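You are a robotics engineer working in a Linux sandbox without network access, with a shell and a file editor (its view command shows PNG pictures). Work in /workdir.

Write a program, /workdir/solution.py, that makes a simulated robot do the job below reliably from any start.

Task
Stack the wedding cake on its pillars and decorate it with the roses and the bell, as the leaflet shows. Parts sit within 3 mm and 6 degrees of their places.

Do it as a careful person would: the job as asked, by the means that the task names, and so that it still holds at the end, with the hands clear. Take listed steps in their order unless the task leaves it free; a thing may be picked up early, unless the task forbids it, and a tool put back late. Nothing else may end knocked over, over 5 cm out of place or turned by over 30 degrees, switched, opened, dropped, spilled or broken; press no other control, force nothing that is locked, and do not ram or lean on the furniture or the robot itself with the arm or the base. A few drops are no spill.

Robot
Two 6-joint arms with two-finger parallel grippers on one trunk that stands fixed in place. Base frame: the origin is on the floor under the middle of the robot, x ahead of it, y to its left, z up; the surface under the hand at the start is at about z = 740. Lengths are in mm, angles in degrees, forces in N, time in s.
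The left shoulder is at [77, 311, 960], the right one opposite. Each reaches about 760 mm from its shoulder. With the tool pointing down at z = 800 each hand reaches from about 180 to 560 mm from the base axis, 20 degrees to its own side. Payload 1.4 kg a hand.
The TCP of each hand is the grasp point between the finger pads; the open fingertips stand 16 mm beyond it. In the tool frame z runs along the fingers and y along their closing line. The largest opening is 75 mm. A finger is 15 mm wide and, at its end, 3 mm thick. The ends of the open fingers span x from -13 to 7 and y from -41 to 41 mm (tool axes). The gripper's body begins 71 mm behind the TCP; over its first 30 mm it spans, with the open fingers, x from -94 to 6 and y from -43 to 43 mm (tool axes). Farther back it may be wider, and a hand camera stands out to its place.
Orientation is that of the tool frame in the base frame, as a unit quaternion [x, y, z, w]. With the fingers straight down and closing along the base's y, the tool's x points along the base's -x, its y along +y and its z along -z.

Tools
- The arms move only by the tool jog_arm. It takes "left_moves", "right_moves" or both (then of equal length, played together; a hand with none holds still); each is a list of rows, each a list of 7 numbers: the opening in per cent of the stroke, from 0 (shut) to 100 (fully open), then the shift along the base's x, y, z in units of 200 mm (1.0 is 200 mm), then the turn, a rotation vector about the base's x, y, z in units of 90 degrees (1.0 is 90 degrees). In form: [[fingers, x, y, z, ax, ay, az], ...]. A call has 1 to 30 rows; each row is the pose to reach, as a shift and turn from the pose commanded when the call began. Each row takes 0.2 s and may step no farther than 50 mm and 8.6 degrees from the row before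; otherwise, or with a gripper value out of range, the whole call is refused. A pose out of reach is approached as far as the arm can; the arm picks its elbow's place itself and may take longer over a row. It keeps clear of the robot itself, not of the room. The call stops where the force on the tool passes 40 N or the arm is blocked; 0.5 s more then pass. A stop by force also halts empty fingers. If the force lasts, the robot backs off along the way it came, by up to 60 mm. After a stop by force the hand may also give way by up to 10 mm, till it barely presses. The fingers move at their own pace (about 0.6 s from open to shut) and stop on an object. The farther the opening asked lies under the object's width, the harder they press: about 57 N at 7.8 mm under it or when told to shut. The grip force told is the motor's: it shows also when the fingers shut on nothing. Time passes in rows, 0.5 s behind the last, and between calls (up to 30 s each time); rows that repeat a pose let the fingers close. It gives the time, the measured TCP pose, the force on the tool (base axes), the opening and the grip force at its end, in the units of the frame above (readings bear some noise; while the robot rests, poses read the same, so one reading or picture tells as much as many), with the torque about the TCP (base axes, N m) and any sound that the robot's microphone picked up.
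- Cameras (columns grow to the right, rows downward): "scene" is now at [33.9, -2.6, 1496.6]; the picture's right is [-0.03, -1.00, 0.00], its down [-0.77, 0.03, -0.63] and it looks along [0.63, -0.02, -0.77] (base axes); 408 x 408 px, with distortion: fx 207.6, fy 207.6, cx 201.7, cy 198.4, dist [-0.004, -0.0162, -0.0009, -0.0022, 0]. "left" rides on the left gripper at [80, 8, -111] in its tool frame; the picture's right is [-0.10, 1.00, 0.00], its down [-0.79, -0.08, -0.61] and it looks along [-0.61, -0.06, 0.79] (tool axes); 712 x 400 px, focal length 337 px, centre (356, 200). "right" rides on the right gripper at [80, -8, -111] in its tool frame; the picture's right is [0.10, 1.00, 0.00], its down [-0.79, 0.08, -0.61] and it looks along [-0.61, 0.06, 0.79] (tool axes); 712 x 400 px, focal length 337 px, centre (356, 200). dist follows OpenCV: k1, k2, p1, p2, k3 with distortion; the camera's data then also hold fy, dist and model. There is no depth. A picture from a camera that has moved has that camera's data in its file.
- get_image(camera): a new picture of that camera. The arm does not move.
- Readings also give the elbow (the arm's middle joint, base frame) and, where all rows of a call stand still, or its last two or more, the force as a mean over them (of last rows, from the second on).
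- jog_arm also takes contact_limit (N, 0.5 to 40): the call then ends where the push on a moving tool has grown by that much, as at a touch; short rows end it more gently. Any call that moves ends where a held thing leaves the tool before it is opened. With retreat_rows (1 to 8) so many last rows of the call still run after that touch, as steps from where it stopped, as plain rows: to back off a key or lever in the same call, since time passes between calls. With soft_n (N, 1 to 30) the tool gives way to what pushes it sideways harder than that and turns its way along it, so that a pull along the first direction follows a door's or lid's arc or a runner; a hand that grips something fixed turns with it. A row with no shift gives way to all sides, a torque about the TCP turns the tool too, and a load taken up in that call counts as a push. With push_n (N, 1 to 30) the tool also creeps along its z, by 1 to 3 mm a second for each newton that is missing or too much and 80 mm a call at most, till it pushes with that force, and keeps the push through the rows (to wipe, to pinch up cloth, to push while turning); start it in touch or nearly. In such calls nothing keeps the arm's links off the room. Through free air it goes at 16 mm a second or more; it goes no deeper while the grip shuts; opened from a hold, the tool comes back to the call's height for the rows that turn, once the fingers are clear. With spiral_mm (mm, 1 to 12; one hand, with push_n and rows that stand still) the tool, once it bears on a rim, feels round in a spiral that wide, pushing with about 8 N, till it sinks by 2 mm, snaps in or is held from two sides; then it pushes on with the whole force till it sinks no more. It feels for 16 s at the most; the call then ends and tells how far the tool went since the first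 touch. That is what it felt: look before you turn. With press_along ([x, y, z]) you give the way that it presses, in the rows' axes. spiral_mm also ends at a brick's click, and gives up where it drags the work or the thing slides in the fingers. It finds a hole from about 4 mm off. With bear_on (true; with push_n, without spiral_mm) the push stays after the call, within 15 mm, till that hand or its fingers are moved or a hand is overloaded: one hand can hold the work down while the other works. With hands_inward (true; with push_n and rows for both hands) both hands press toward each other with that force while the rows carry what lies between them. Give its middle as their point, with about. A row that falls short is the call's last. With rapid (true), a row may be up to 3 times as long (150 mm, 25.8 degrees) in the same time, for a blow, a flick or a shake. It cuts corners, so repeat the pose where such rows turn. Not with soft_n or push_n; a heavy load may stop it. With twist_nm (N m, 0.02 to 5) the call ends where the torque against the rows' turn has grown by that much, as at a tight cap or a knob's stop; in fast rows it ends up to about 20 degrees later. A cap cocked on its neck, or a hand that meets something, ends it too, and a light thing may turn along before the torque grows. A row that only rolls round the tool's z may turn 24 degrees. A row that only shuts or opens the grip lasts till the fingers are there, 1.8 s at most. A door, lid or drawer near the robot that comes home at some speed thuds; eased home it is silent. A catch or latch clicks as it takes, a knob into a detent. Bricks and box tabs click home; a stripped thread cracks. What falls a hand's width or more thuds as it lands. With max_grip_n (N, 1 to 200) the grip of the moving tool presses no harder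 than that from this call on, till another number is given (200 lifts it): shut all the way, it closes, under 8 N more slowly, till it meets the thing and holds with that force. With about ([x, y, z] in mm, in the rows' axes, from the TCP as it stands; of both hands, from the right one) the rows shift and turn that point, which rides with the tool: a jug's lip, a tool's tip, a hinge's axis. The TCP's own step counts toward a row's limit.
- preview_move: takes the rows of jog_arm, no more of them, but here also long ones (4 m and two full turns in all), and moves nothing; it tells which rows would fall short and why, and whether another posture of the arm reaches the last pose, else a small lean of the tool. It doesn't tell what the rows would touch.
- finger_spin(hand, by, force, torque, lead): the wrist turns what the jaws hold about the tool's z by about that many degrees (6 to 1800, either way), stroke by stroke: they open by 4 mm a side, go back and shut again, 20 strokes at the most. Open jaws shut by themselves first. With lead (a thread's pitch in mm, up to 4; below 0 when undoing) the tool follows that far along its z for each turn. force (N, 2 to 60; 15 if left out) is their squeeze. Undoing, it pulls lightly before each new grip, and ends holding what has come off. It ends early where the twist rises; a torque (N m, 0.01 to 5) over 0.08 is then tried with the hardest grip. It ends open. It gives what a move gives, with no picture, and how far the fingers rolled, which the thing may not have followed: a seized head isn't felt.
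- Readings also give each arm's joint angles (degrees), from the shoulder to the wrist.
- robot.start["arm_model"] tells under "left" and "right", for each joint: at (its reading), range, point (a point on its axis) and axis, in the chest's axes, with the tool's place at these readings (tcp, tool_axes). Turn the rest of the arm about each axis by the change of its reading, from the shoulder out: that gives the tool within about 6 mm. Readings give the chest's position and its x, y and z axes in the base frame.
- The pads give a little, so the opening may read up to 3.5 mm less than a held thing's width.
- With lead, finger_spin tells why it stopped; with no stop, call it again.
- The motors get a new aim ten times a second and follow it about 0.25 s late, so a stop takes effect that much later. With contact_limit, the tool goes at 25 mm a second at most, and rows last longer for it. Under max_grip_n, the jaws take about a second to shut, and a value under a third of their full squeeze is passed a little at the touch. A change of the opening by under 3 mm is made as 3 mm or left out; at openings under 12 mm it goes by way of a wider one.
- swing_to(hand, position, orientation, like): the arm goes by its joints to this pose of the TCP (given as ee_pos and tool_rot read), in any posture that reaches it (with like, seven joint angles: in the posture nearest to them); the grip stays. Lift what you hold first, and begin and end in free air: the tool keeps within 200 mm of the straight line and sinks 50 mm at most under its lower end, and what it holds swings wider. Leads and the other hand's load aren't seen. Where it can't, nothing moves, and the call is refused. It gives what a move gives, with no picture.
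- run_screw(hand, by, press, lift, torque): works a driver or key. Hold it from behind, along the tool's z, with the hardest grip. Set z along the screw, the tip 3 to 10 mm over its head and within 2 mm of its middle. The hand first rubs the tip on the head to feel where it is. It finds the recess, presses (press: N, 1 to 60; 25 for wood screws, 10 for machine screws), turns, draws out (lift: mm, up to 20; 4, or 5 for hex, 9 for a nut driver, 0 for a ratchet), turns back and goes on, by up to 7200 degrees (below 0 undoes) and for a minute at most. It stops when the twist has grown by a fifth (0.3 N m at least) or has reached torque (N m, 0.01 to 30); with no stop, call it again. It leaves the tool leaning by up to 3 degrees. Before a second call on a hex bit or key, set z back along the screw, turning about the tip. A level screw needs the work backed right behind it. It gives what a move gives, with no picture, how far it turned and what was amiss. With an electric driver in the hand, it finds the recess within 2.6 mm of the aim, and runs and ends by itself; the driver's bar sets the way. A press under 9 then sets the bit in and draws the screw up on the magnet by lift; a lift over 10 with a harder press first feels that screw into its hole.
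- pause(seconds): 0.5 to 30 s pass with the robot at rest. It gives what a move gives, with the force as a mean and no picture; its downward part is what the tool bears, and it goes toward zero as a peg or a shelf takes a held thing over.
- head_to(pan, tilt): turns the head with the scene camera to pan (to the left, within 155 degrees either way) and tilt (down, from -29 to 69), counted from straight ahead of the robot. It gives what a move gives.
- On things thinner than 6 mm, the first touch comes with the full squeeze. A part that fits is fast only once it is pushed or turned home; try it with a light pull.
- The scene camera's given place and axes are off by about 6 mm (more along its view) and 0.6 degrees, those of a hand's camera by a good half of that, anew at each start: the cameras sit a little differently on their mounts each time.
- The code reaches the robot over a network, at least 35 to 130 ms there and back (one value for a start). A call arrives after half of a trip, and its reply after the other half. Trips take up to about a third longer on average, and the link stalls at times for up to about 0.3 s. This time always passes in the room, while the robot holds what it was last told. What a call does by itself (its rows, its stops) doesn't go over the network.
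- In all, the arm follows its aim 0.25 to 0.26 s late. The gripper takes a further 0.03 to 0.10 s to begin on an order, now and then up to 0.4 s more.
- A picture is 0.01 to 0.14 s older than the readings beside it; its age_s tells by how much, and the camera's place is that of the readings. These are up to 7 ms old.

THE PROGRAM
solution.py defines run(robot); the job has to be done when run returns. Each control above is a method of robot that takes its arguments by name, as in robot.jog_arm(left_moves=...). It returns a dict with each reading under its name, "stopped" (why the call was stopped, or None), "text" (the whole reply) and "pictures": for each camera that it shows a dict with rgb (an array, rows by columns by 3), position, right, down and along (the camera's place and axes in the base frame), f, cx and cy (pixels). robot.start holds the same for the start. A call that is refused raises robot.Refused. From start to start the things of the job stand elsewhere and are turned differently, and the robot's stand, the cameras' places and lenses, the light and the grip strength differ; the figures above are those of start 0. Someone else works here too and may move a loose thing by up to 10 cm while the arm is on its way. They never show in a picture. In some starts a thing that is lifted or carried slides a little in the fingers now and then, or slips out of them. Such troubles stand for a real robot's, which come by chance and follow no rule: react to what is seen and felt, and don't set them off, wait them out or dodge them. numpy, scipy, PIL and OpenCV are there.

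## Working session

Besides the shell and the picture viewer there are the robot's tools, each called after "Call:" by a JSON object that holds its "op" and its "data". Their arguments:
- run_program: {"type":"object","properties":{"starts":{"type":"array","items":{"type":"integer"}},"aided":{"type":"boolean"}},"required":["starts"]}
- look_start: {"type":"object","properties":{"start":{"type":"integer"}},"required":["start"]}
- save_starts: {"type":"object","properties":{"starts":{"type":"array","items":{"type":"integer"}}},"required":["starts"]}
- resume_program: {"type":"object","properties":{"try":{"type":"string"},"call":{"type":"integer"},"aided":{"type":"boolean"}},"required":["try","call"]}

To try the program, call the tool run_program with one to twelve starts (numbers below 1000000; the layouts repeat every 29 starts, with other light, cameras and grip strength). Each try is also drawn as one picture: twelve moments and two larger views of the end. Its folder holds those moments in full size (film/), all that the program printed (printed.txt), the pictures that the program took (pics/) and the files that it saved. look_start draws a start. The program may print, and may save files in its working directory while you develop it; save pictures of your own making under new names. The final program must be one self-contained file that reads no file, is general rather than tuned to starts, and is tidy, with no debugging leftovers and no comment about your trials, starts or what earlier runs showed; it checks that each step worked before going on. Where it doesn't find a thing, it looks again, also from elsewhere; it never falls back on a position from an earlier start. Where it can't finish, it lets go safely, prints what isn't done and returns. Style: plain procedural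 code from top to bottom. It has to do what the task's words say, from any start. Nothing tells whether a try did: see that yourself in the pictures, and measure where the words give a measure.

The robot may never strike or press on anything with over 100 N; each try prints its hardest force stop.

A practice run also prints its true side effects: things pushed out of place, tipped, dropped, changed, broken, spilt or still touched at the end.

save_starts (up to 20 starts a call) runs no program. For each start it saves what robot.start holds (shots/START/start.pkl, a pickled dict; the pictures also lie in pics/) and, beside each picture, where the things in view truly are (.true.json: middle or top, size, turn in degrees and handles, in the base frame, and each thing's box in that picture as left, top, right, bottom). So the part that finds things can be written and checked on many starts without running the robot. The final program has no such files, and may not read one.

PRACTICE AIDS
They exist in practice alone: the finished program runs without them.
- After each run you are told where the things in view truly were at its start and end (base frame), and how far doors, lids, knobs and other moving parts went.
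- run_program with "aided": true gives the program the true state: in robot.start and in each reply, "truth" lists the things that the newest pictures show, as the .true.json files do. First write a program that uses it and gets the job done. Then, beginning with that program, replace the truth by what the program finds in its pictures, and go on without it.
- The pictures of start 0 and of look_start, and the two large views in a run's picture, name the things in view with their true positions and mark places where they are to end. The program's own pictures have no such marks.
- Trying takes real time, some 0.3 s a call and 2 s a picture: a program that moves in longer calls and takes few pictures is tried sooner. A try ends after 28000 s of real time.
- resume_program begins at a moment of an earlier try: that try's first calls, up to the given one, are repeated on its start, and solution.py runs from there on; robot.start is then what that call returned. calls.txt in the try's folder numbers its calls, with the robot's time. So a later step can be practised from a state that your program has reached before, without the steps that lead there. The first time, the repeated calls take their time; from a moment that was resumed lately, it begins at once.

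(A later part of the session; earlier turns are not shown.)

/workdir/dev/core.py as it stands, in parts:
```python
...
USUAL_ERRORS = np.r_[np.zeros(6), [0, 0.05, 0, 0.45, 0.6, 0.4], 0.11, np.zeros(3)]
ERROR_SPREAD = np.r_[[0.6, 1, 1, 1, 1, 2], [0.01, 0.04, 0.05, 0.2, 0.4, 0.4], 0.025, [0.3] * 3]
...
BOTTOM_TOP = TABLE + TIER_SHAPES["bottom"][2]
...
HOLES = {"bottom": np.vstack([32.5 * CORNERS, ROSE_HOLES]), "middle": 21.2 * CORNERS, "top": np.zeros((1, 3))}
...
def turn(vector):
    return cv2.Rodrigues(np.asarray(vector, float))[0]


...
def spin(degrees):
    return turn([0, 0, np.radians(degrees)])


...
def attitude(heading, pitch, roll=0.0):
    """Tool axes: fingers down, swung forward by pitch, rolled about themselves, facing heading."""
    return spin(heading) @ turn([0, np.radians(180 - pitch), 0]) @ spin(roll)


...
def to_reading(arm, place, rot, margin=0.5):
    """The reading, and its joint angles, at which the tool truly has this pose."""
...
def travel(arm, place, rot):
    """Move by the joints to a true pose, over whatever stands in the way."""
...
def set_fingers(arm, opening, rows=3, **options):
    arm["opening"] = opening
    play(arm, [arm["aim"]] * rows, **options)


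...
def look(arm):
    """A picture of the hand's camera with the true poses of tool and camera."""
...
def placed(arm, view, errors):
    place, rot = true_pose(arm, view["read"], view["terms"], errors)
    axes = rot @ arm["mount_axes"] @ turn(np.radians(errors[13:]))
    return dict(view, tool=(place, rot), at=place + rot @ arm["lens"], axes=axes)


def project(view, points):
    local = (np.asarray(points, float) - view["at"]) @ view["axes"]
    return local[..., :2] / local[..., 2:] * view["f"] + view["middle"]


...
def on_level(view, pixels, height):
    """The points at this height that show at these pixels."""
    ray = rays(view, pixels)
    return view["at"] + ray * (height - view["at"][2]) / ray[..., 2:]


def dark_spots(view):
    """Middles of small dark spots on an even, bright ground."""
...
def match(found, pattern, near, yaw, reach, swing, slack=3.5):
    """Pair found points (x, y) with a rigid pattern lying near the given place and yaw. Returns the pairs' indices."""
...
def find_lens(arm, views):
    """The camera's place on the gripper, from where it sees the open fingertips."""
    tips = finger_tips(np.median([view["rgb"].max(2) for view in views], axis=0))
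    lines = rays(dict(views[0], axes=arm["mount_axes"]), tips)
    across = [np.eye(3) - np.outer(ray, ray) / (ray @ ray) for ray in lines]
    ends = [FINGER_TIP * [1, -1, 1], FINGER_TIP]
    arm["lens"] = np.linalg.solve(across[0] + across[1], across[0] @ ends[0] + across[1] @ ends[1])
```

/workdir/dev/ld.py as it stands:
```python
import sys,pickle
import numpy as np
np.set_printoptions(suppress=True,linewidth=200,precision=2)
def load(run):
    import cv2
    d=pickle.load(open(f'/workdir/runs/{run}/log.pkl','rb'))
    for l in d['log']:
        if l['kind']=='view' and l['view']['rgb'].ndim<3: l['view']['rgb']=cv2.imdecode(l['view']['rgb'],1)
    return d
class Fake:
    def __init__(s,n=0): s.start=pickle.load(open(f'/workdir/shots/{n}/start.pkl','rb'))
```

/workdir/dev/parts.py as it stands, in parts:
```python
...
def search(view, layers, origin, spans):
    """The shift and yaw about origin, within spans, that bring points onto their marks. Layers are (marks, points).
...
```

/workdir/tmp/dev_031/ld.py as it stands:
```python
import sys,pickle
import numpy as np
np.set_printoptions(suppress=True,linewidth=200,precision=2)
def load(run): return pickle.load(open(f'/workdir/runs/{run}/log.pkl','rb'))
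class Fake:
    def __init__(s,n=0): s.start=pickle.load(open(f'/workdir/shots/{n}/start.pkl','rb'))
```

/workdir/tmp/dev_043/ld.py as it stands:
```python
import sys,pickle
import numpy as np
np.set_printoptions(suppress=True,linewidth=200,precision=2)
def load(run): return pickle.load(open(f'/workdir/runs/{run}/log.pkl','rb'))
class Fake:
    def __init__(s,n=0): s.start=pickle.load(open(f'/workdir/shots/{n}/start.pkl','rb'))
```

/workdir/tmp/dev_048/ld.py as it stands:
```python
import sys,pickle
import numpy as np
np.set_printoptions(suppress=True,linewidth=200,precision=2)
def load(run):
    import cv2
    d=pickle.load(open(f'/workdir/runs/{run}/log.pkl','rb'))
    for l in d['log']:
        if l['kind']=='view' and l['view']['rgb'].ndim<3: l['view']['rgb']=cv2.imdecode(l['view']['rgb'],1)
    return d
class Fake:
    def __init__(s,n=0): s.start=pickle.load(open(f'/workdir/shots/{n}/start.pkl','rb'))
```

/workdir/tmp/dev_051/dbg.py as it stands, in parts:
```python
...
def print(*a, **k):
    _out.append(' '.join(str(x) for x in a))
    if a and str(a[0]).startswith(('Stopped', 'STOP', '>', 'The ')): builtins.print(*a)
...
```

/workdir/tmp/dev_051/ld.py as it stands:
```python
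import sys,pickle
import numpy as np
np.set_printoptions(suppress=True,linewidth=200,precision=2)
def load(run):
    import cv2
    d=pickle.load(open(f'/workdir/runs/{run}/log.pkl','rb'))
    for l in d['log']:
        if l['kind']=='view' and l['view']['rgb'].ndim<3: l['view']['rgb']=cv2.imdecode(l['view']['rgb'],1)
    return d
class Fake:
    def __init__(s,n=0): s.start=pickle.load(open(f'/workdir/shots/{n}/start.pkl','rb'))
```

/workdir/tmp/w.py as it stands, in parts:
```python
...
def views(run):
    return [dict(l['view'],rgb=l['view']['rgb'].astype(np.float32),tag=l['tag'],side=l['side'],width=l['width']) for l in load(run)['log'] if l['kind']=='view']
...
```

```bash
cd /workdir; cat > tmp/c60.py <<'E'
exec(open('/workdir/tmp/w.py').read())
V=views('052_start60')
print(len(V),[(v['side'],v['tag']) for v in V[:12]])
cake=np.array([381.06,-38.28])
for arm,vs in ((R,V[:5]),(L,V[5:10])):
    find_lens(arm,vs); print(arm['side'],arm['lens'])
    for v in vs:
        if 'read' not in v: print(v.keys())
        sp=dark_spots(v)
        pts=on_level(v,sp,BOTTOM_TOP)
        for reach in (45,90):
            seen,holes=match(pts,HOLES['bottom'],cake,0,reach,60)
            if len(seen)>=3:
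                a=pts[seen,0]+1j*pts[seen,1]; b=HOLES['bottom'][holes,0]+1j*HOLES['bottom'][holes,1]
                A=np.c_[np.ones(len(b)),b]; x=np.linalg.lstsq(A,a,rcond=None)[0]
                print(' ',len(sp),reach,len(seen),'off',np.round(x[0]-complex(*cake),1),'scale %.3f yaw %.1f'%(abs(x[1]),np.angle(x[1],deg=True)),'res',np.abs(A@x-a).max().round(1))
            else: print(' ',len(sp),reach,len(seen))
E
python3 tmp/c60.py; grep -h -A2 '^cal' runs/05[02]*/dbg.txt | cut -c1-220
```

```text
50 [('right', 'calibrate'), ('right', 'calibrate'), ('right', 'calibrate'), ('right', 'calibrate'), ('right', 'calibrate'), ('left', 'calibrate'), ('left', 'calibrate'), ('left', 'calibrate'), ('left', 'calibrate'), ('left', 'calibrate'), ('right', 'calibrate'), ('right', 'calibrate')]
right [  84.56   -9.54 -116.04]
  12 45 10 off (-4.5-15.1j) scale 0.971 yaw -5.1 res 1.8
  12 90 10 off (-4.5-15.1j) scale 0.971 yaw -5.1 res 1.8
  15 45 10 off (-3.8-18.1j) scale 0.943 yaw -5.5 res 2.5
  15 90 10 off (-3.8-18.1j) scale 0.943 yaw -5.5 res 2.5
  11 45 10 off (-2.1-15.6j) scale 0.956 yaw -4.7 res 1.5
  11 90 10 off (-2.1-15.6j) scale 0.956 yaw -4.7 res 1.5
  15 45 9 off (-1.4-14.9j) scale 0.943 yaw -3.8 res 2.6
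  15 90 9 off (-1.4-14.9j) scale 0.943 yaw -3.8 res 2.6
  11 45 9 off (-2.7-14.4j) scale 0.956 yaw -4.5 res 1.7
  11 90 9 off (-2.7-14.4j) scale 0.956 yaw -4.5 res 1.7
left [  81.15    6.74 -118.14]
  11 45 5 off (13-45.3j) scale 1.044 yaw -4.3 res 1.9
  11 90 5 off (13-45.3j) scale 1.044 yaw -4.3 res 1.9
  11 45 2
  11 90 5 off (14.6-56.4j) scale 1.130 yaw -4.7 res 3.8
  9 45 7 off (8.1-38.5j) scale 1.031 yaw -1.6 res 3.2
  9 90 7 off (8.1-38.5j) scale 1.031 yaw -1.6 res 3.2
  12 45 8 off (4.5-35.4j) scale 1.010 yaw -0.1 res 3.7
  12 90 8 off (4.5-35.4j) scale 1.010 yaw -0.1 res 3.7
  14 45 8 off (7.9-34.1j) scale 1.017 yaw -0.8 res 2.6
  14 90 8 off (7.9-34.1j) scale 1.017 yaw -0.8 res 2.6
cal [(0, 10), (0, 9), (0, 10), (0, 10), (0, 9), (1, 9), (1, 7), (1, 9), (1, 10), (1, 9)] 21.56235680739928 [387.62 -43.69  12.63] 
 [ 1.69 -0.41  0.02 -1.94  1.02 -0.15  0.    0.05 -0.    0.26  0.67  0.4   0.11 -0.09 -0.09 -0.13] [  81.16   -3.91 -108.41] 
 [-1.64  0.32 -0.22  2.27  1.08  1.89  0.    0.05 -0.01  0.39  0.49  0.4   0.11  0.03  0.08  0.01] [  79.04   11.99 -113.67]
--
cal [(0, 9), (0, 9), (0, 9), (0, 10), (0, 9), (1, 10), (1, 9), (1, 9), (1, 10), (1, 9)] 29.544375794596128 [418.6  -36.23   7.68] 
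 [ 1.6   0.01 -0.27 -1.71  0.14 -1.82  0.    0.06 -0.01  0.27  0.49  0.4   0.12 -0.62 -0.13  0.13] [  77.49   -6.98 -113.08] 
 [-2.43  0.3  -0.2   2.29 -0.53 -1.96  0.    0.06  0.    0.45  0.47  0.4   0.11 -0.16 -0.09 -0.37] [  77.17    5.84 -109.97]
--
cal [(0, 10), (0, 5), (0, 9), (0, 9), (0, 9), (1, 8), (1, 8), (1, 7), (1, 9)] 47.128072318527224 [337.1  -62.85  -5.53] 
 [-4.38  0.34  0.41  2.74 -1.12  1.7   0.    0.09 -0.01  0.29  0.5   0.4   0.1  -0.24 -0.11  0.09] [  83.5    -6.96 -109.32] 
 [ 3.29 -0.63 -0.14 -5.77 -0.34  1.13 -0.    0.07 -0.01  0.41  0.48  0.4   0.12 -0.27  0.1  -0.11] [  76.25    4.15 -107.6 ]
--
cal [(0, 9), (0, 8), (0, 9), (0, 10), (0, 9), (1, 9), (1, 8), (1, 9), (1, 10), (1, 9)] 12.19210592806282 [433.02 -68.61   4.39] 
 [-0.78  0.22 -0.5   0.84  0.01 -2.08  0.    0.06 -0.    0.43  0.56  0.4   0.11 -0.23 -0.07  0.02] [  85.75  -10.76 -117.42] 
 [-0.04 -0.15 -0.27 -0.19  0.44  3.19 -0.    0.04 -0.    0.37  0.6   0.4   0.11 -0.2  -0.01 -0.48] [  84.65    5.46 -111.37]
--
cal [(0, 9), (0, 7), (0, 10), (0, 10), (0, 9), (1, 9), (1, 5), (1, 10), (1, 10), (1, 9)] 23.922291246888435 [440.79 -60.62  -3.34] 
 [ 1.85 -0.67  0.42 -0.34  2.59  1.62  0.    0.04  0.    0.34  0.65  0.4   0.11  0.1   0.08  0.2 ] [  80.85   -3.13 -109.99] 
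 [-1.27  0.13 -0.27  3.8   1.04  1.78 -0.    0.05 -0.01  0.4   0.57  0.4   0.12  0.12 -0.08 -0.05] [  84.32   13.18 -115.97]
--
cal [(0, 9), (0, 7), (0, 9), (0, 10), (0, 9), (1, 10), (1, 9), (1, 9), (1, 10), (1, 9)] 14.871966264653791 [386.81 -70.86  -6.  ] 
 [ 0.09  0.   -0.19  1.46  2.01 -0.66  0.    0.07 -0.01  0.3   0.52  0.4   0.11  0.23 -0.02 -0.09] [  81.68   -7.74 -111.26] 
 [ 0.8  -0.19 -0.12 -0.48  0.1  -1.98  0.    0.05 -0.01  0.36  0.54  0.4   0.11  0.04  0.01  0.07] [  80.28    5.51 -106.66]
--
cal [(0, 10), (0, 9), (0, 9), (0, 10), (0, 9), (1, 10), (1, 8), (1, 9), (1, 10), (1, 9)] 11.543390614539838 [410.13 -26.03  -0.9 ] 
 [ 0.03 -0.23 -0.09 -0.67  0.73  1.76  0.    0.06 -0.01  0.34  0.67  0.4   0.11 -0.08 -0.05  0.11] [  79.57   -7.79 -110.26] 
 [-0.89  0.29 -0.37  0.66 -0.27  0.88 -0.    0.06 -0.01  0.34  0.56  0.4   0.1  -0.37  0.04  0.01] [  83.97    6.43 -113.47]
--
cal [(0, 9), (0, 9), (0, 9), (0, 10), (0, 9), (1, 10), (1, 7), (1, 9), (1, 10), (1, 9)] 13.169881532697023 [436.45 -34.29  -3.73] 
 [-0.23  0.04 -0.62 -0.78  0.49 -1.46 -0.    0.06 -0.01  0.35  0.5   0.4   0.12 -0.2  -0.01  0.06] [  80.84   -8.42 -113.59] 
 [ 0.78 -0.17 -0.54 -1.59  0.86 -2.62 -0.    0.06 -0.01  0.45  0.64  0.4   0.12 -0.18  0.26  0.22] [  78.65    9.59 -110.6 ]
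--
cal [(0, 9), (0, 8), (0, 9), (0, 10), (0, 9), (1, 9), (1, 9), (1, 9), (1, 10), (1, 9)] 15.050801075178459 [401.93 -54.17   6.4 ] 
 [-0.74  0.11  0.04  2.27 -0.14 -2.32 -0.    0.04  0.    0.35  0.52  0.4   0.11 -0.15 -0.07 -0.13] [  75.64   -9.67 -106.9 ] 
 [ 0.78 -0.38  0.07  0.72  1.38  3.79  0.    0.04 -0.    0.32  0.61  0.4   0.11 -0.07  0.09 -0.09] [  81.85    8.91 -109.9 ]
--
cal [(0, 10), (0, 9), (0, 9), (0, 8), (0, 10), (1, 9), (1, 10), (1, 10), (1, 10), (1, 9)] 12.794412696138442 [473.15 -53.95 -12.1 ] 
 [-0.11 -0.11 -0.39 -0.46  0.3  -0.25 -0.    0.06 -0.01  0.4   0.51  0.4   0.12 -0.21 -0.03  0.01] [  77.64   -5.34 -113.72] 
 [-0.4  -0.76  0.14 -1.08 -0.68 -0.71  0.    0.08  0.01  0.47  0.64  0.4   0.1  -0.14  0.05 -0.05] [  77.18    6.88 -113.14]
--
cal [(0, 10), (0, 10), (0, 9), (0, 10), (0, 9), (1, 9), (1, 5), (1, 9), (1, 8), (1, 9)] 22.88977320878138 [381.39 -38.02  -7.46] 
 [ 0.49 -0.19  0.18  0.44 -0.5   0.94  0.    0.06 -0.    0.28  0.58  0.4   0.11 -0.14 -0.05 -0.12] [  81.15   -9.3  -110.94] 
 [-0.91  0.41 -0.14  3.3   1.38 -0.98  0.    0.08 -0.01  0.42  0.47  0.4   0.11 -0.21  0.05  0.16] [  85.91   11.35 -113.13]
--
cal [(0, 9), (0, 6), (0, 9), (0, 8), (0, 9), (1, 8), (1, 6), (1, 9), (1, 9), (1, 9)] 25.59685267587826 [455.11 -33.22   2.09] 
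 [-1.65  0.19 -0.33  2.76 -3.14  0.92 -0.    0.08 -0.01  0.41  0.46  0.4   0.11 -0.4   0.05  0.39] [  76.76   -5.78 -102.36] 
 [ 0.25 -0.14 -0.09  2.9   2.58  0.34 -0.    0.06 -0.    0.39  0.51  0.4   0.12 -0.25  0.03 -0.19] [  83.83   11.35 -112.43]
--
cal [(0, 9), (0, 7), (0, 9), (0, 10), (0, 9), (1, 10), (1, 8), (1, 10), (1, 10), (1, 9)] 33.0653322018278 [476.57 -63.03  -1.14] 
 [-0.45 -0.06 -0.5  -0.95  2.03 -1.92  0.    0.07 -0.01  0.48  0.5   0.4   0.12 -0.2  -0.19 -0.06] [  75.95   -7.97 -104.51] 
 [ 1.13 -0.74 -0.42 -3.09  1.06  0.82  0.    0.06  0.01  0.6   0.7   0.4   0.11 -0.08 -0.13  0.52] [  77.21    7.88 -105.89]
--
cal [(0, 10), (0, 10), (0, 10), (0, 10), (0, 9), (1, 9), (1, 7), (1, 8), (1, 10), (1, 9)] 19.08564680039668 [435.38 -53.65   6.3 ] 
 [-0.48 -0.43 -0.04 -1.45 -1.84 -0.67 -0.    0.05 -0.    0.4   0.53  0.4   0.12  0.01 -0.05  0.02] [  82.02   -5.73 -110.75] 
 [ 0.7  -0.35 -0.1  -0.84  3.45 -0.48 -0.    0.07  0.    0.48  0.59  0.4   0.11 -0.38  0.08  0.23] [  79.14    9.53 -114.88]
--
cal [(0, 10), (0, 10), (0, 9), (0, 9), (0, 9), (1, 9), (1, 9), (1, 9), (1, 10), (1, 9)] 21.328236400082087 [474.37 -33.29  -1.59] 
 [ 0.84 -0.35 -0.56 -1.49 -0.5  -0.44  0.    0.07 -0.01  0.43  0.63  0.4   0.11 -0.01  0.04  0.06] [  87.16   -6.96 -116.01] 
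 [-1.43 -0.19  0.02  0.8  -0.62 -5.54 -0.    0.06  0.    0.43  0.51  0.4   0.12 -0.19  0.    0.12] [  80.23    8.16 -107.44]
--
cal [(0, 10), (0, 9), (0, 10), (0, 9), (0, 9), (1, 9), (1, 9), (1, 9), (1, 9), (1, 9)] 20.335976991438777 [469.73 -50.09 -13.02] 
 [-0.71  0.11 -0.17  0.95 -1.29  2.21 -0.    0.07 -0.    0.41  0.41  0.4   0.12 -0.4  -0.19  0.06] [  83.8    -8.94 -117.86] 
 [-0.01 -0.07 -0.14  0.52  1.4  -2.31 -0.    0.05  0.    0.41  0.57  0.4   0.11 -0.3  -0.03 -0.24] [  80.64    4.3  -114.57]
--
cal [(0, 9), (0, 8), (0, 10), (0, 10), (0, 9), (1, 9), (1, 8), (1, 9), (1, 10), (1, 9)] 12.068837173403157 [390.7  -65.55  -1.39] 
 [ 0.3  -0.56  0.17  0.21  1.03 -2.08  0.    0.06  0.    0.3   0.66  0.4   0.11  0.1   0.09  0.07] [  84.77   -8.51 -113.79] 
 [-0.89  0.15 -0.34  1.07 -1.8   0.69  0.    0.05 -0.01  0.36  0.51  0.4   0.11 -0.06  0.03 -0.14] [  84.1     6.82 -113.13]
```

```bash
cd /workdir; rm -rf tmp/dev_052; cp -r dev tmp/dev_052; grep -n "match(" dev/*.py | grep -v "^dev/dbg"; cat > dev/cal.py <<'E'


# ---------------------------------------------------------------- calibration

# Where the left hand looks from: x and y from the cake's middle, z, heading and pitch. The right hand mirrors it.
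VIEWPOINTS = [(-20, 90, 950, -70, 15), (-30, 80, 885, -65, 30), (-50, 30, 920, -30, 10),
              (-60, 0, 880, 0, 18), (-80, 30, 910, 15, 5)]


def view_cake(arm, cake):
    """Pictures of the bottom tier from all the viewpoints."""
    s, views = arm["sign"], []
    set_fingers(arm, 75, rows=1)
    for x, y, z, heading, pitch in VIEWPOINTS:
        place = np.array([cake[0] + x, cake[1] + s * y, z])
        pitch = next((p for p in range(pitch, 60, 4) if to_reading(arm, place, attitude(s * heading, p), 2.5)), 60)
        travel(arm, place, attitude(s * heading, pitch))
        views.append(look(arm))
    travel(arm, [300, s * 330, 980], attitude(0, 10))
    find_lens(arm, views)
    return views


def fit_errors(arms, sightings, prior):
    """Both arms' errors and the tier's x, y and yaw that explain the holes seen, and the misfit that is left."""
    spread = np.r_[ERROR_SPREAD, ERROR_SPREAD, 15, 15, 30]
    play_spread = np.r_[0.4, 0.4, 0.3, np.radians([0.1, 0.1, 0.15])]

    def misfit(x):
        values = prior + x[:35] * spread
        holes = HOLES["bottom"] @ spin(values[34]).T + [values[32], values[33], BOTTOM_TOP]
        parts = [x]
        for (k, view, spots, which), loose in zip(sightings, x[35:].reshape(-1, 6) * play_spread):
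            view = placed(arms[k], view, values[16 * k:16 * k + 16])
            view = dict(view, at=view["at"] + loose[:3], axes=turn(loose[3:]) @ view["axes"])
            parts.append((project(view, holes[which]) - spots).ravel() / 0.3)
        return np.concatenate(parts)

    rough = least_squares(misfit, np.zeros(35 + 6 * len(sightings)), ftol=1e-3, max_nfev=10)
    fit = least_squares(misfit, rough.x, loss="soft_l1", f_scale=2, ftol=1e-3, max_nfev=15)
    return prior + fit.x[:35] * spread, fit.cost


def icing_colour(view, spots):
    """The colours, with green as 1, just beside the holes that show at these pixels."""
    columns, rows = np.clip(spots + [18, 0], 0, [711, 399]).astype(int).T
    icing = cv2.blur(view["rgb"], (5, 5))[rows, columns]
    return icing / icing[:, 1:2]


def calibrate(arms, cake):
    """Fit both arms' errors to pictures of the bottom tier's holes. Returns the tier's place and yaw, or None."""
    views = [(k, view, dark_spots(view)) for k, arm in enumerate(arms) for view in view_cake(arm, cake)]
    values = prior = np.r_[USUAL_ERRORS, USUAL_ERRORS, cake[:2], 0]

    # First from the plainest pictures alone, then, with the errors roughly known, from all.
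    for reach, swing, slack, least_holes, least_views in ((90, 60, 5, 7, 2), (25, 10, 3.5, 4, 4)):
        sightings = []
        for k, view, spots in views:
            found = on_level(placed(arms[k], view, values[16 * k:16 * k + 16]), spots, BOTTOM_TOP)
            seen, holes = match(found, HOLES["bottom"], values[32:34], values[34], reach, swing, slack)
            if len(seen) >= least_holes:
                sightings.append((k, view, spots[seen], holes))
        print("seen", [(s[0], len(s[3])) for s in sightings])  #D
        if np.bincount([sighting[0] for sighting in sightings], minlength=2).min() < least_views:
            return None
        values, misfit = fit_errors(arms, sightings, prior)
    print("cal", misfit, values[32:], "\n", values[:16], arms[0]["lens"], "\n", values[16:32], arms[1]["lens"])  #D
    if misfit > 100:
        return None
    for k, arm in enumerate(arms):
        arm["errors"] = values[16 * k:16 * k + 16]
        colours = [icing_colour(view, spots) for which, view, spots, _ in sightings if which == k]
        arm["white"] = np.median(np.vstack(colours), axis=0).astype(np.float32)
    return np.array([values[32], values[33], BOTTOM_TOP]), values[34]
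E
cat > tmp/c60.py <<'E'
exec(open('/workdir/tmp/w.py').read())
import re,glob,os
for run in sys.argv[1:]:
    V=[v for v in views(run) if v['tag'] in('calibrate','view_cake')][:10]
    txt=open(f'runs/{run}/dbg.txt').read()
    m=re.search(r"head \{'bottom': array\(\[\s*([-\d.]+)\s*,\s*([-\d.]+)",txt)
    cake=np.array([float(m[1]),float(m[2])])
    def view_cake(arm,cake):
        vs=[v for v in V if v['side']==arm['side']]; find_lens(arm,vs); return vs
    t=time.time(); print('==',run,cake); r=calibrate([R,L],cake); print('  ->',r,round(time.time()-t,1))
E
python3 tmp/c60.py $(ls runs | grep -E '^05[02]_') 2>&1 | cut -c1-200
```

```text
dev/an_back.py:19:        seen,holes=match(on_level(v,sp,BOTTOM_TOP),BOTTOM_HOLES,B['top'],B['yaw'],10,8)
dev/cal.py:26:            seen, holes = match(on_level(view, spots, BOTTOM_TOP), HOLES["bottom"], cake, 0, 45, 60)
dev/core.py:335:def match(found, pattern, near, yaw, reach, swing, slack=3.5):
dev/peg.py:100:    seen, which = match(points, tier["holes"][empty], tier["top"], tier["yaw"], reach, swing)
dev/vis.py:33:    spots=dark_spots(v); m=match(on_level(v,spots,816.5),BOTTOM_HOLES,cake,yaw,15,10)
numpy/_core/fromnumeric.py:3860: RuntimeWarning: Mean of empty slice.
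  return _methods._mean(a, axis=axis, dtype=dtype,
numpy/_core/_methods.py:144: RuntimeWarning: invalid value encountered in scalar divide
  ret = ret.dtype.type(ret / rcount)
== 050_start34 [385.36 -47.08]
seen [(0, 10), (0, 10), (0, 10), (0, 10), (0, 9), (1, 9), (1, 8), (1, 9), (1, 10), (1, 9)]
seen [(0, 10), (0, 10), (0, 10), (0, 10), (0, 9), (1, 9), (1, 9), (1, 9), (1, 10), (1, 9)]
cal 21.751275957923454 [387.57 -43.81  12.63] 
 [ 1.68 -0.43  0.04 -1.95  1.02 -0.15 -0.    0.05 -0.    0.25  0.66  0.4   0.11 -0.09 -0.09 -0.13] [  81.21   -3.93 -108.46] 
 [-1.62  0.34 -0.24  2.28  1.08  1.9   0.    0.05 -0.01  0.39  0.49  0.4   0.11  0.03  0.08  0.  ] [  79.04   11.98 -113.66]
  -> (array([387.57, -43.81, 816.5 ]), np.float64(12.629830986856964)) 2.5
== 050_start36 [417.38 -49.56]
seen [(0, 9), (0, 9), (0, 9), (0, 10), (0, 9), (1, 10), (1, 9), (1, 9), (1, 10), (1, 9)]
seen [(0, 9), (0, 9), (0, 9), (0, 10), (0, 9), (1, 10), (1, 9), (1, 9), (1, 10), (1, 9)]
cal 29.593764294014257 [418.61 -36.23   7.68] 
 [ 1.6   0.02 -0.27 -1.71  0.14 -1.82 -0.    0.06 -0.01  0.27  0.49  0.4   0.12 -0.62 -0.13  0.13] [  77.48   -6.98 -113.08] 
 [-2.43  0.3  -0.2   2.29 -0.53 -1.96 -0.    0.06  0.    0.45  0.47  0.4   0.11 -0.16 -0.09 -0.37] [  77.18    5.84 -109.97]
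  -> (array([418.61, -36.23, 816.5 ]), np.float64(7.680255257201273)) 2.5
== 050_start37 [426.75 -64.34]
Traceback (most recent call last):
  File "/workdir/tmp/c60.py", line 10, in <module>
    t=time.time(); print('==',run,cake); r=calibrate([R,L],cake); print('  ->',r,round(time.time()-t,1))
                                           ~~~~~~~~~^^^^^^^^^^^^
  File "<string>", line 53, in calibrate
  File "/workdir/tmp/c60.py", line 9, in view_cake
    vs=[v for v in V if v['side']==arm['side']]; find_lens(arm,vs); return vs
                                                 ~~~~~~~~~^^^^^^^^
  File "<string>", line 373, in find_lens
  File "<string>", line 360, in finger_tips
IndexError: invalid index to scalar variable.
```

```bash
cd /workdir; sed -i "s/\[:10\]/[-10:]/; s/m=re.search(\(.*\),txt)/m=list(re.finditer(\1,txt))[-1]/" tmp/c60.py; python3 tmp/c60.py $(ls runs | grep -E '^05[02]_') 2>&1 | cut -c1-200; cat runs/050_start37/dbg.txt | head -20
```

```text
== 050_start34 [385.36 -47.08]
seen [(0, 10), (0, 10), (0, 10), (0, 10), (0, 9), (1, 9), (1, 8), (1, 9), (1, 10), (1, 9)]
seen [(0, 10), (0, 10), (0, 10), (0, 10), (0, 9), (1, 9), (1, 9), (1, 9), (1, 10), (1, 9)]
cal 21.751275957923454 [387.57 -43.81  12.63] 
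 [ 1.68 -0.43  0.04 -1.95  1.02 -0.15 -0.    0.05 -0.    0.25  0.66  0.4   0.11 -0.09 -0.09 -0.13] [  81.21   -3.93 -108.46] 
 [-1.62  0.34 -0.24  2.28  1.08  1.9   0.    0.05 -0.01  0.39  0.49  0.4   0.11  0.03  0.08  0.  ] [  79.04   11.98 -113.66]
  -> (array([387.57, -43.81, 816.5 ]), np.float64(12.629830986856964)) 2.5
== 050_start36 [417.38 -49.56]
seen [(0, 9), (0, 9), (0, 9), (0, 10), (0, 9), (1, 10), (1, 9), (1, 9), (1, 10), (1, 9)]
seen [(0, 9), (0, 9), (0, 9), (0, 10), (0, 9), (1, 10), (1, 9), (1, 9), (1, 10), (1, 9)]
cal 29.593764294014257 [418.61 -36.23   7.68] 
 [ 1.6   0.02 -0.27 -1.71  0.14 -1.82 -0.    0.06 -0.01  0.27  0.49  0.4   0.12 -0.62 -0.13  0.13] [  77.48   -6.98 -113.08] 
 [-2.43  0.3  -0.2   2.29 -0.53 -1.96 -0.    0.06  0.    0.45  0.47  0.4   0.11 -0.16 -0.09 -0.37] [  77.18    5.84 -109.97]
  -> (array([418.61, -36.23, 816.5 ]), np.float64(7.680255257201273)) 2.4
== 050_start37 [329.67 -49.84]
seen [(0, 10), (0, 9), (0, 10), (0, 9), (1, 8), (1, 8), (1, 8), (1, 9)]
seen [(0, 10), (0, 8), (0, 9), (0, 10), (0, 9), (1, 8), (1, 8), (1, 8), (1, 9), (1, 10)]
cal 51.874228126986 [337.57 -64.44  -5.97] 
 [-4.58  0.29  0.52  2.76 -1.13  1.87  0.    0.08 -0.01  0.26  0.47  0.4   0.11 -0.22 -0.14  0.12] [  83.53   -6.97 -109.38] 
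 [ 3.29 -0.44 -0.46 -5.72 -0.37  0.71 -0.    0.08 -0.01  0.44  0.59  0.4   0.1  -0.24  0.08 -0.15] [  76.27    4.16 -107.62]
  -> (array([337.57, -64.44, 816.5 ]), np.float64(-5.967339560601637)) 2.3
== 050_start44 [431.56 -68.86]
seen [(0, 9), (0, 8), (0, 9), (0, 10), (0, 9), (1, 9), (1, 8), (1, 9), (1, 10), (1, 9)]
seen [(0, 9), (0, 8), (0, 9), (0, 10), (0, 9), (1, 9), (1, 8), (1, 9), (1, 10), (1, 9)]
cal 12.217365296384974 [433.02 -68.62   4.39] 
 [-0.78  0.22 -0.5   0.84  0.01 -2.08 -0.    0.06 -0.    0.43  0.56  0.4   0.11 -0.23 -0.07  0.02] [  85.75  -10.76 -117.42] 
 [-0.04 -0.15 -0.28 -0.18  0.44  3.19  0.    0.04 -0.01  0.37  0.6   0.4   0.11 -0.2  -0.01 -0.48] [  84.66    5.46 -111.38]
  -> (array([433.02, -68.62, 816.5 ]), np.float64(4.3911175405892005)) 3.1
== 050_start45 [459.02 -76.78]
seen [(0, 9), (0, 8), (0, 10), (0, 10), (0, 9), (1, 9), (1, 7), (1, 10), (1, 10), (1, 9)]
seen [(0, 9), (0, 8), (0, 10), (0, 10), (0, 9), (1, 9), (1, 9), (1, 10), (1, 10), (1, 9)]
cal 25.01485880718859 [440.72 -60.61  -3.33] 
 [ 1.87 -0.69  0.43 -0.34  2.61  1.63 -0.    0.04  0.    0.34  0.66  0.4   0.11  0.11  0.07  0.22] [  80.84   -3.12 -109.98] 
 [-1.24  0.16 -0.36  3.85  1.1   1.78 -0.    0.05 -0.01  0.43  0.58  0.4   0.12  0.14 -0.09 -0.09] [  84.33   13.18 -115.98]
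  -> (array([440.72, -60.61, 816.5 ]), np.float64(-3.333522061139494)) 2.2
== 050_start48 [381.56 -66.51]
seen [(0, 9), (0, 8), (0, 9), (0, 10), (0, 9), (1, 10), (1, 9), (1, 9), (1, 10), (1, 9)]
seen [(0, 9), (0, 9), (0, 9), (0, 10), (0, 9), (1, 10), (1, 9), (1, 9), (1, 10), (1, 9)]
cal 15.03518638839397 [386.78 -70.87  -6.01] 
 [ 0.11  0.   -0.2   1.49  2.03 -0.65 -0.    0.07 -0.01  0.31  0.53  0.4   0.11  0.24 -0.03 -0.06] [  81.67   -7.73 -111.23] 
 [ 0.8  -0.19 -0.12 -0.48  0.1  -2.    0.    0.05 -0.01  0.36  0.54  0.4   0.11  0.04  0.01  0.06] [  80.29    5.52 -106.67]
  -> (array([386.78, -70.87, 816.5 ]), np.float64(-6.014455104280383)) 2.1
== 052_start58 [399.7 -23.3]
seen [(0, 10), (0, 9), (0, 9), (0, 10), (0, 9), (1, 10), (1, 8), (1, 9), (1, 10), (1, 9)]
seen [(0, 10), (0, 9), (0, 9), (0, 10), (0, 9), (1, 10), (1, 8), (1, 9), (1, 10), (1, 9)]
cal 11.57495426942744 [410.15 -26.01  -0.9 ] 
 [ 0.03 -0.22 -0.09 -0.67  0.73  1.76  0.    0.06 -0.01  0.34  0.67  0.4   0.11 -0.08 -0.05  0.11] [  79.56   -7.79 -110.26] 
 [-0.9   0.29 -0.37  0.66 -0.27  0.88 -0.    0.06 -0.01  0.34  0.56  0.4   0.1  -0.37  0.04  0.01] [  83.96    6.43 -113.47]
  -> (array([410.15, -26.01, 816.5 ]), np.float64(-0.9006579343108791)) 2.0
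== 052_start59 [431.74 -32.5 ]
seen [(0, 9), (0, 9), (0, 9), (0, 10), (0, 9), (1, 10), (1, 9), (1, 9), (1, 10), (1, 9)]
seen [(0, 9), (0, 9), (0, 9), (0, 10), (0, 9), (1, 10), (1, 9), (1, 9), (1, 10), (1, 9)]
cal 13.304103515266405 [436.51 -34.27  -3.77] 
 [-0.23  0.04 -0.64 -0.78  0.49 -1.42  0.    0.06 -0.01  0.35  0.5   0.4   0.12 -0.2  -0.01  0.05] [  80.82   -8.42 -113.57] 
 [ 0.77 -0.19 -0.52 -1.62  0.85 -2.64 -0.    0.06 -0.01  0.44  0.64  0.4   0.11 -0.18  0.25  0.24] [  78.65    9.59 -110.59]
  -> (array([436.51, -34.27, 816.5 ]), np.float64(-3.766189317504796)) 2.8
== 052_start60 [383.66 -38.4 ]
seen [(0, 10), (0, 10), (0, 10), (0, 9), (0, 9), (1, 8), (1, 8), (1, 10)]
seen [(0, 10), (0, 10), (0, 10), (0, 9), (0, 9), (1, 8), (1, 8), (1, 8), (1, 9), (1, 10)]
cal 30.882323526538954 [383.24 -41.08  -3.99] 
 [ 2.22 -0.58  0.17 -1.76  1.25  1.19 -0.    0.07 -0.    0.37  0.54  0.4   0.11 -0.03 -0.23  0.01] [  84.58   -9.53 -116.09] 
 [-1.63  0.76 -0.24  4.5   1.99 -2.49  0.    0.04 -0.    0.49  0.54  0.4   0.11 -0.27 -0.09  0.33] [  80.95    6.63 -117.81]
  -> (array([383.24, -41.08, 816.5 ]), np.float64(-3.9879860205055753)) 2.4
== 052_start61 [416.73 -45.48]
seen [(0, 9), (0, 8), (0, 9), (0, 10), (0, 9), (1, 9), (1, 9), (1, 9), (1, 10), (1, 9)]
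seen [(0, 9), (0, 8), (0, 9), (0, 10), (0, 9), (1, 9), (1, 9), (1, 9), (1, 10), (1, 9)]
cal 15.05253634239866 [401.93 -54.17   6.4 ] 
 [-0.74  0.11  0.04  2.27 -0.14 -2.32  0.    0.04  0.    0.35  0.52  0.4   0.11 -0.15 -0.07 -0.13] [  75.64   -9.67 -106.89] 
 [ 0.79 -0.38  0.07  0.72  1.39  3.79  0.    0.04 -0.    0.32  0.61  0.4   0.11 -0.06  0.09 -0.09] [  81.85    8.91 -109.9 ]
  -> (array([401.93, -54.17, 816.5 ]), np.float64(6.395106298292614)) 3.4
== 052_start62 [472.85 -41.59]
seen [(0, 10), (0, 9), (0, 9), (0, 8), (0, 10), (1, 9), (1, 10), (1, 10), (1, 10), (1, 9)]
seen [(0, 10), (0, 9), (0, 9), (0, 8), (0, 10), (1, 9), (1, 10), (1, 10), (1, 10), (1, 9)]
cal 12.774215703060065 [473.17 -53.93 -12.1 ] 
 [-0.11 -0.11 -0.39 -0.46  0.3  -0.25  0.    0.06 -0.01  0.4   0.51  0.4   0.12 -0.21 -0.03  0.01] [  77.63   -5.34 -113.71] 
 [-0.4  -0.76  0.14 -1.08 -0.68 -0.72 -0.    0.08  0.01  0.47  0.64  0.4   0.1  -0.14  0.05 -0.05] [  77.18    6.88 -113.15]
  -> (array([473.17, -53.93, 816.5 ]), np.float64(-12.099685624608679)) 2.7
== 052_start64 [379.99 -44.71]
seen [(0, 10), (0, 10), (0, 9), (0, 10), (0, 9), (1, 9), (1, 9), (1, 10), (1, 9)]
seen [(0, 10), (0, 10), (0, 9), (0, 10), (0, 9), (1, 9), (1, 8), (1, 9), (1, 10), (1, 9)]
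cal 23.326760433284154 [381.29 -37.99  -7.4 ] 
 [ 0.5  -0.19  0.19  0.44 -0.51  0.88  0.    0.06 -0.    0.28  0.58  0.4   0.11 -0.15 -0.05 -0.1 ] [  81.15   -9.3  -110.94] 
 [-0.89  0.47 -0.16  3.33  1.37 -0.97 -0.    0.08 -0.01  0.41  0.46  0.4   0.11 -0.2   0.06  0.12] [  85.91   11.35 -113.13]
  -> (array([381.29, -37.99, 816.5 ]), np.float64(-7.403663280782083)) 2.6
== 052_start68 [464.52 -34.56]
seen [(0, 10), (0, 9), (0, 10), (0, 9), (1, 9), (1, 7), (1, 9), (1, 10), (1, 9)]
seen [(0, 10), (0, 8), (0, 9), (0, 10), (0, 9), (1, 9), (1, 8), (1, 9), (1, 10), (1, 9)]
cal 26.83610594629501 [454.99 -33.18   2.05] 
 [-1.6   0.26 -0.35  2.79 -3.09  0.89  0.    0.07 -0.01  0.41  0.44  0.4   0.12 -0.41  0.02  0.51] [  76.76   -5.78 -102.36] 
 [ 0.28 -0.12 -0.13  2.94  2.62  0.25 -0.    0.06 -0.01  0.4   0.51  0.4   0.12 -0.24  0.04 -0.27] [  83.81   11.35 -112.42]
  -> (array([454.99, -33.18, 816.5 ]), np.float64(2.052212949170328)) 2.5
== 052_start69 [464.67 -55.96]
seen [(0, 9), (0, 9), (0, 9), (0, 10), (0, 9), (1, 10), (1, 9), (1, 10), (1, 10), (1, 9)]
seen [(0, 9), (0, 9), (0, 9), (0, 10), (0, 9), (1, 10), (1, 10), (1, 10), (1, 10), (1, 9)]
cal 33.49113867534271 [476.6  -62.97  -1.04] 
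 [-0.47 -0.15 -0.46 -0.99  2.02 -1.99 -0.    0.08 -0.01  0.48  0.52  0.4   0.11 -0.19 -0.17 -0.09] [  75.96   -7.98 -104.53] 
 [ 1.12 -0.72 -0.41 -3.1   1.06  0.93 -0.    0.06  0.01  0.58  0.68  0.4   0.11 -0.09 -0.12  0.56] [  77.27    7.85 -105.96]
  -> (array([476.6 , -62.97, 816.5 ]), np.float64(-1.0359797061463791)) 2.4
== 052_start70 [434.91 -57.33]
seen [(0, 10), (0, 10), (0, 10), (0, 10), (0, 9), (1, 9), (1, 9), (1, 8), (1, 10), (1, 9)]
seen [(0, 10), (0, 10), (0, 10), (0, 10), (0, 9), (1, 9), (1, 9), (1, 8), (1, 10), (1, 9)]
cal 19.151959589417828 [435.43 -53.62   6.29] 
 [-0.48 -0.42 -0.06 -1.45 -1.84 -0.65 -0.    0.05 -0.    0.4   0.53  0.4   0.12  0.02 -0.05  0.01] [  82.     -5.72 -110.71] 
 [ 0.7  -0.4  -0.1  -0.84  3.46 -0.5  -0.    0.08  0.    0.49  0.6   0.4   0.11 -0.37  0.07  0.23] [  79.15    9.53 -114.89]
  -> (array([435.43, -53.62, 816.5 ]), np.float64(6.285766244612364)) 2.8
== 052_start71 [478.19 -25.98]
seen [(0, 10), (0, 10), (0, 9), (0, 9), (0, 9), (1, 9), (1, 9), (1, 9), (1, 10), (1, 9)]
seen [(0, 10), (0, 10), (0, 9), (0, 9), (0, 9), (1, 9), (1, 9), (1, 9), (1, 10), (1, 9)]
cal 21.304400332090676 [474.36 -33.31  -1.59] 
 [ 0.84 -0.35 -0.56 -1.49 -0.5  -0.44 -0.    0.07 -0.01  0.43  0.63  0.4   0.11 -0.01  0.04  0.06] [  87.16   -6.95 -116.02] 
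 [-1.43 -0.2   0.02  0.8  -0.62 -5.54  0.    0.06  0.    0.43  0.51  0.4   0.12 -0.19  0.    0.12] [  80.23    8.16 -107.45]
  -> (array([474.36, -33.31, 816.5 ]), np.float64(-1.5899664541846832)) 2.4
== 052_start75 [460.23 -45.07]
seen [(0, 10), (0, 10), (0, 10), (0, 9), (0, 9), (1, 9), (1, 9), (1, 9), (1, 9), (1, 9)]
seen [(0, 10), (0, 10), (0, 10), (0, 9), (0, 9), (1, 9), (1, 9), (1, 9), (1, 9), (1, 9)]
cal 20.373915554714635 [469.74 -50.1  -13.01] 
 [-0.71  0.1  -0.16  0.95 -1.29  2.2   0.    0.07 -0.    0.4   0.41  0.4   0.12 -0.39 -0.19  0.06] [  83.8    -8.93 -117.85] 
 [-0.   -0.06 -0.14  0.52  1.4  -2.3  -0.    0.05  0.    0.41  0.57  0.4   0.11 -0.3  -0.03 -0.24] [  80.63    4.3  -114.56]
  -> (array([469.74, -50.1 , 816.5 ]), np.float64(-13.014454086513775)) 2.5
== 052_start76 [392.55 -51.2 ]
seen [(0, 9), (0, 8), (0, 10), (0, 10), (0, 9), (1, 9), (1, 8), (1, 9), (1, 10), (1, 9)]
seen [(0, 9), (0, 8), (0, 10), (0, 10), (0, 9), (1, 9), (1, 8), (1, 9), (1, 10), (1, 9)]
cal 12.058705197379535 [390.69 -65.5   -1.38] 
 [ 0.31 -0.56  0.17  0.21  1.03 -2.08  0.    0.06  0.    0.31  0.66  0.4   0.11  0.1   0.09  0.07] [  84.77   -8.52 -113.78] 
 [-0.89  0.15 -0.34  1.07 -1.8   0.7   0.    0.05 -0.01  0.36  0.51  0.4   0.11 -0.06  0.03 -0.14] [  84.12    6.82 -113.15]
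  -> (array([390.69, -65.5 , 816.5 ]), np.float64(-1.3848734757813146)) 2.4
TEXT 2 
  tiers ['bottom'] (0.6559024453163147, array([426.75, -64.34, 740.  ]))
  tiers ['middle'] (0.7678942680358887, array([345.01, 210.71, 740.  ]))
  tiers ['top'] (0.7337693572044373, array([ 316.24, -266.17,  740.  ]))
head {'bottom': array([426.75, -64.34]), 'middle': array([345.01, 210.71]), 'top': array([ 316.24, -266.17])}
few [(0, 10)]
  tiers ['bottom'] (0.6616348624229431, array([329.67, -49.84, 740.  ]))
  tiers ['middle'] (0.7631814479827881, array([344.94, 210.85, 740.  ]))
  tiers ['top'] (0.7343810796737671, array([ 316.24, -266.17,  740.  ]))
head {'bottom': array([329.67, -49.84]), 'middle': array([344.94, 210.85]), 'top': array([ 316.24, -266.17])}
cal [(0, 10), (0, 5), (0, 9), (0, 9), (0, 9), (1, 8), (1, 8), (1, 7), (1, 9)] 47.128072318527224 [337.1  -62.85  -5.53] 
 [-4.38  0.34  0.41  2.74 -1.12  1.7   0.    0.09 -0.01  0.29  0.5   0.4   0.1  -0.24 -0.11  0.09] [  83.5    -6.96 -109.32] 
 [ 3.29 -0.63 -0.14 -5.77 -0.34  1.13 -0.    0.07 -0.01  0.41  0.48  0.4   0.12 -0.27  0.1  -0.11] [  76.25    4.15 -107.6 ]
  tiers ['bottom'] (0.6687218546867371, array([329.24, -50.13, 740.  ]))
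MARK prepared 46
  tiers ['bottom'] (0.6598637104034424, array([329.67, -49.84, 740.  ]))
  tiers ['middle'] (0.7597979307174683, array([344.94, 210.14, 740.  ]))
  tiers ['top'] (0.7384169101715088, array([ 316.24, -265.94,  740.  ]))
survey {'bottom': array([329.67, -49.84]), 'middle': array([344.94, 210.14]), 'top': array([ 316.24, -265.94])}
  stock short pillar 0.87 [505. 254. 790.]
```

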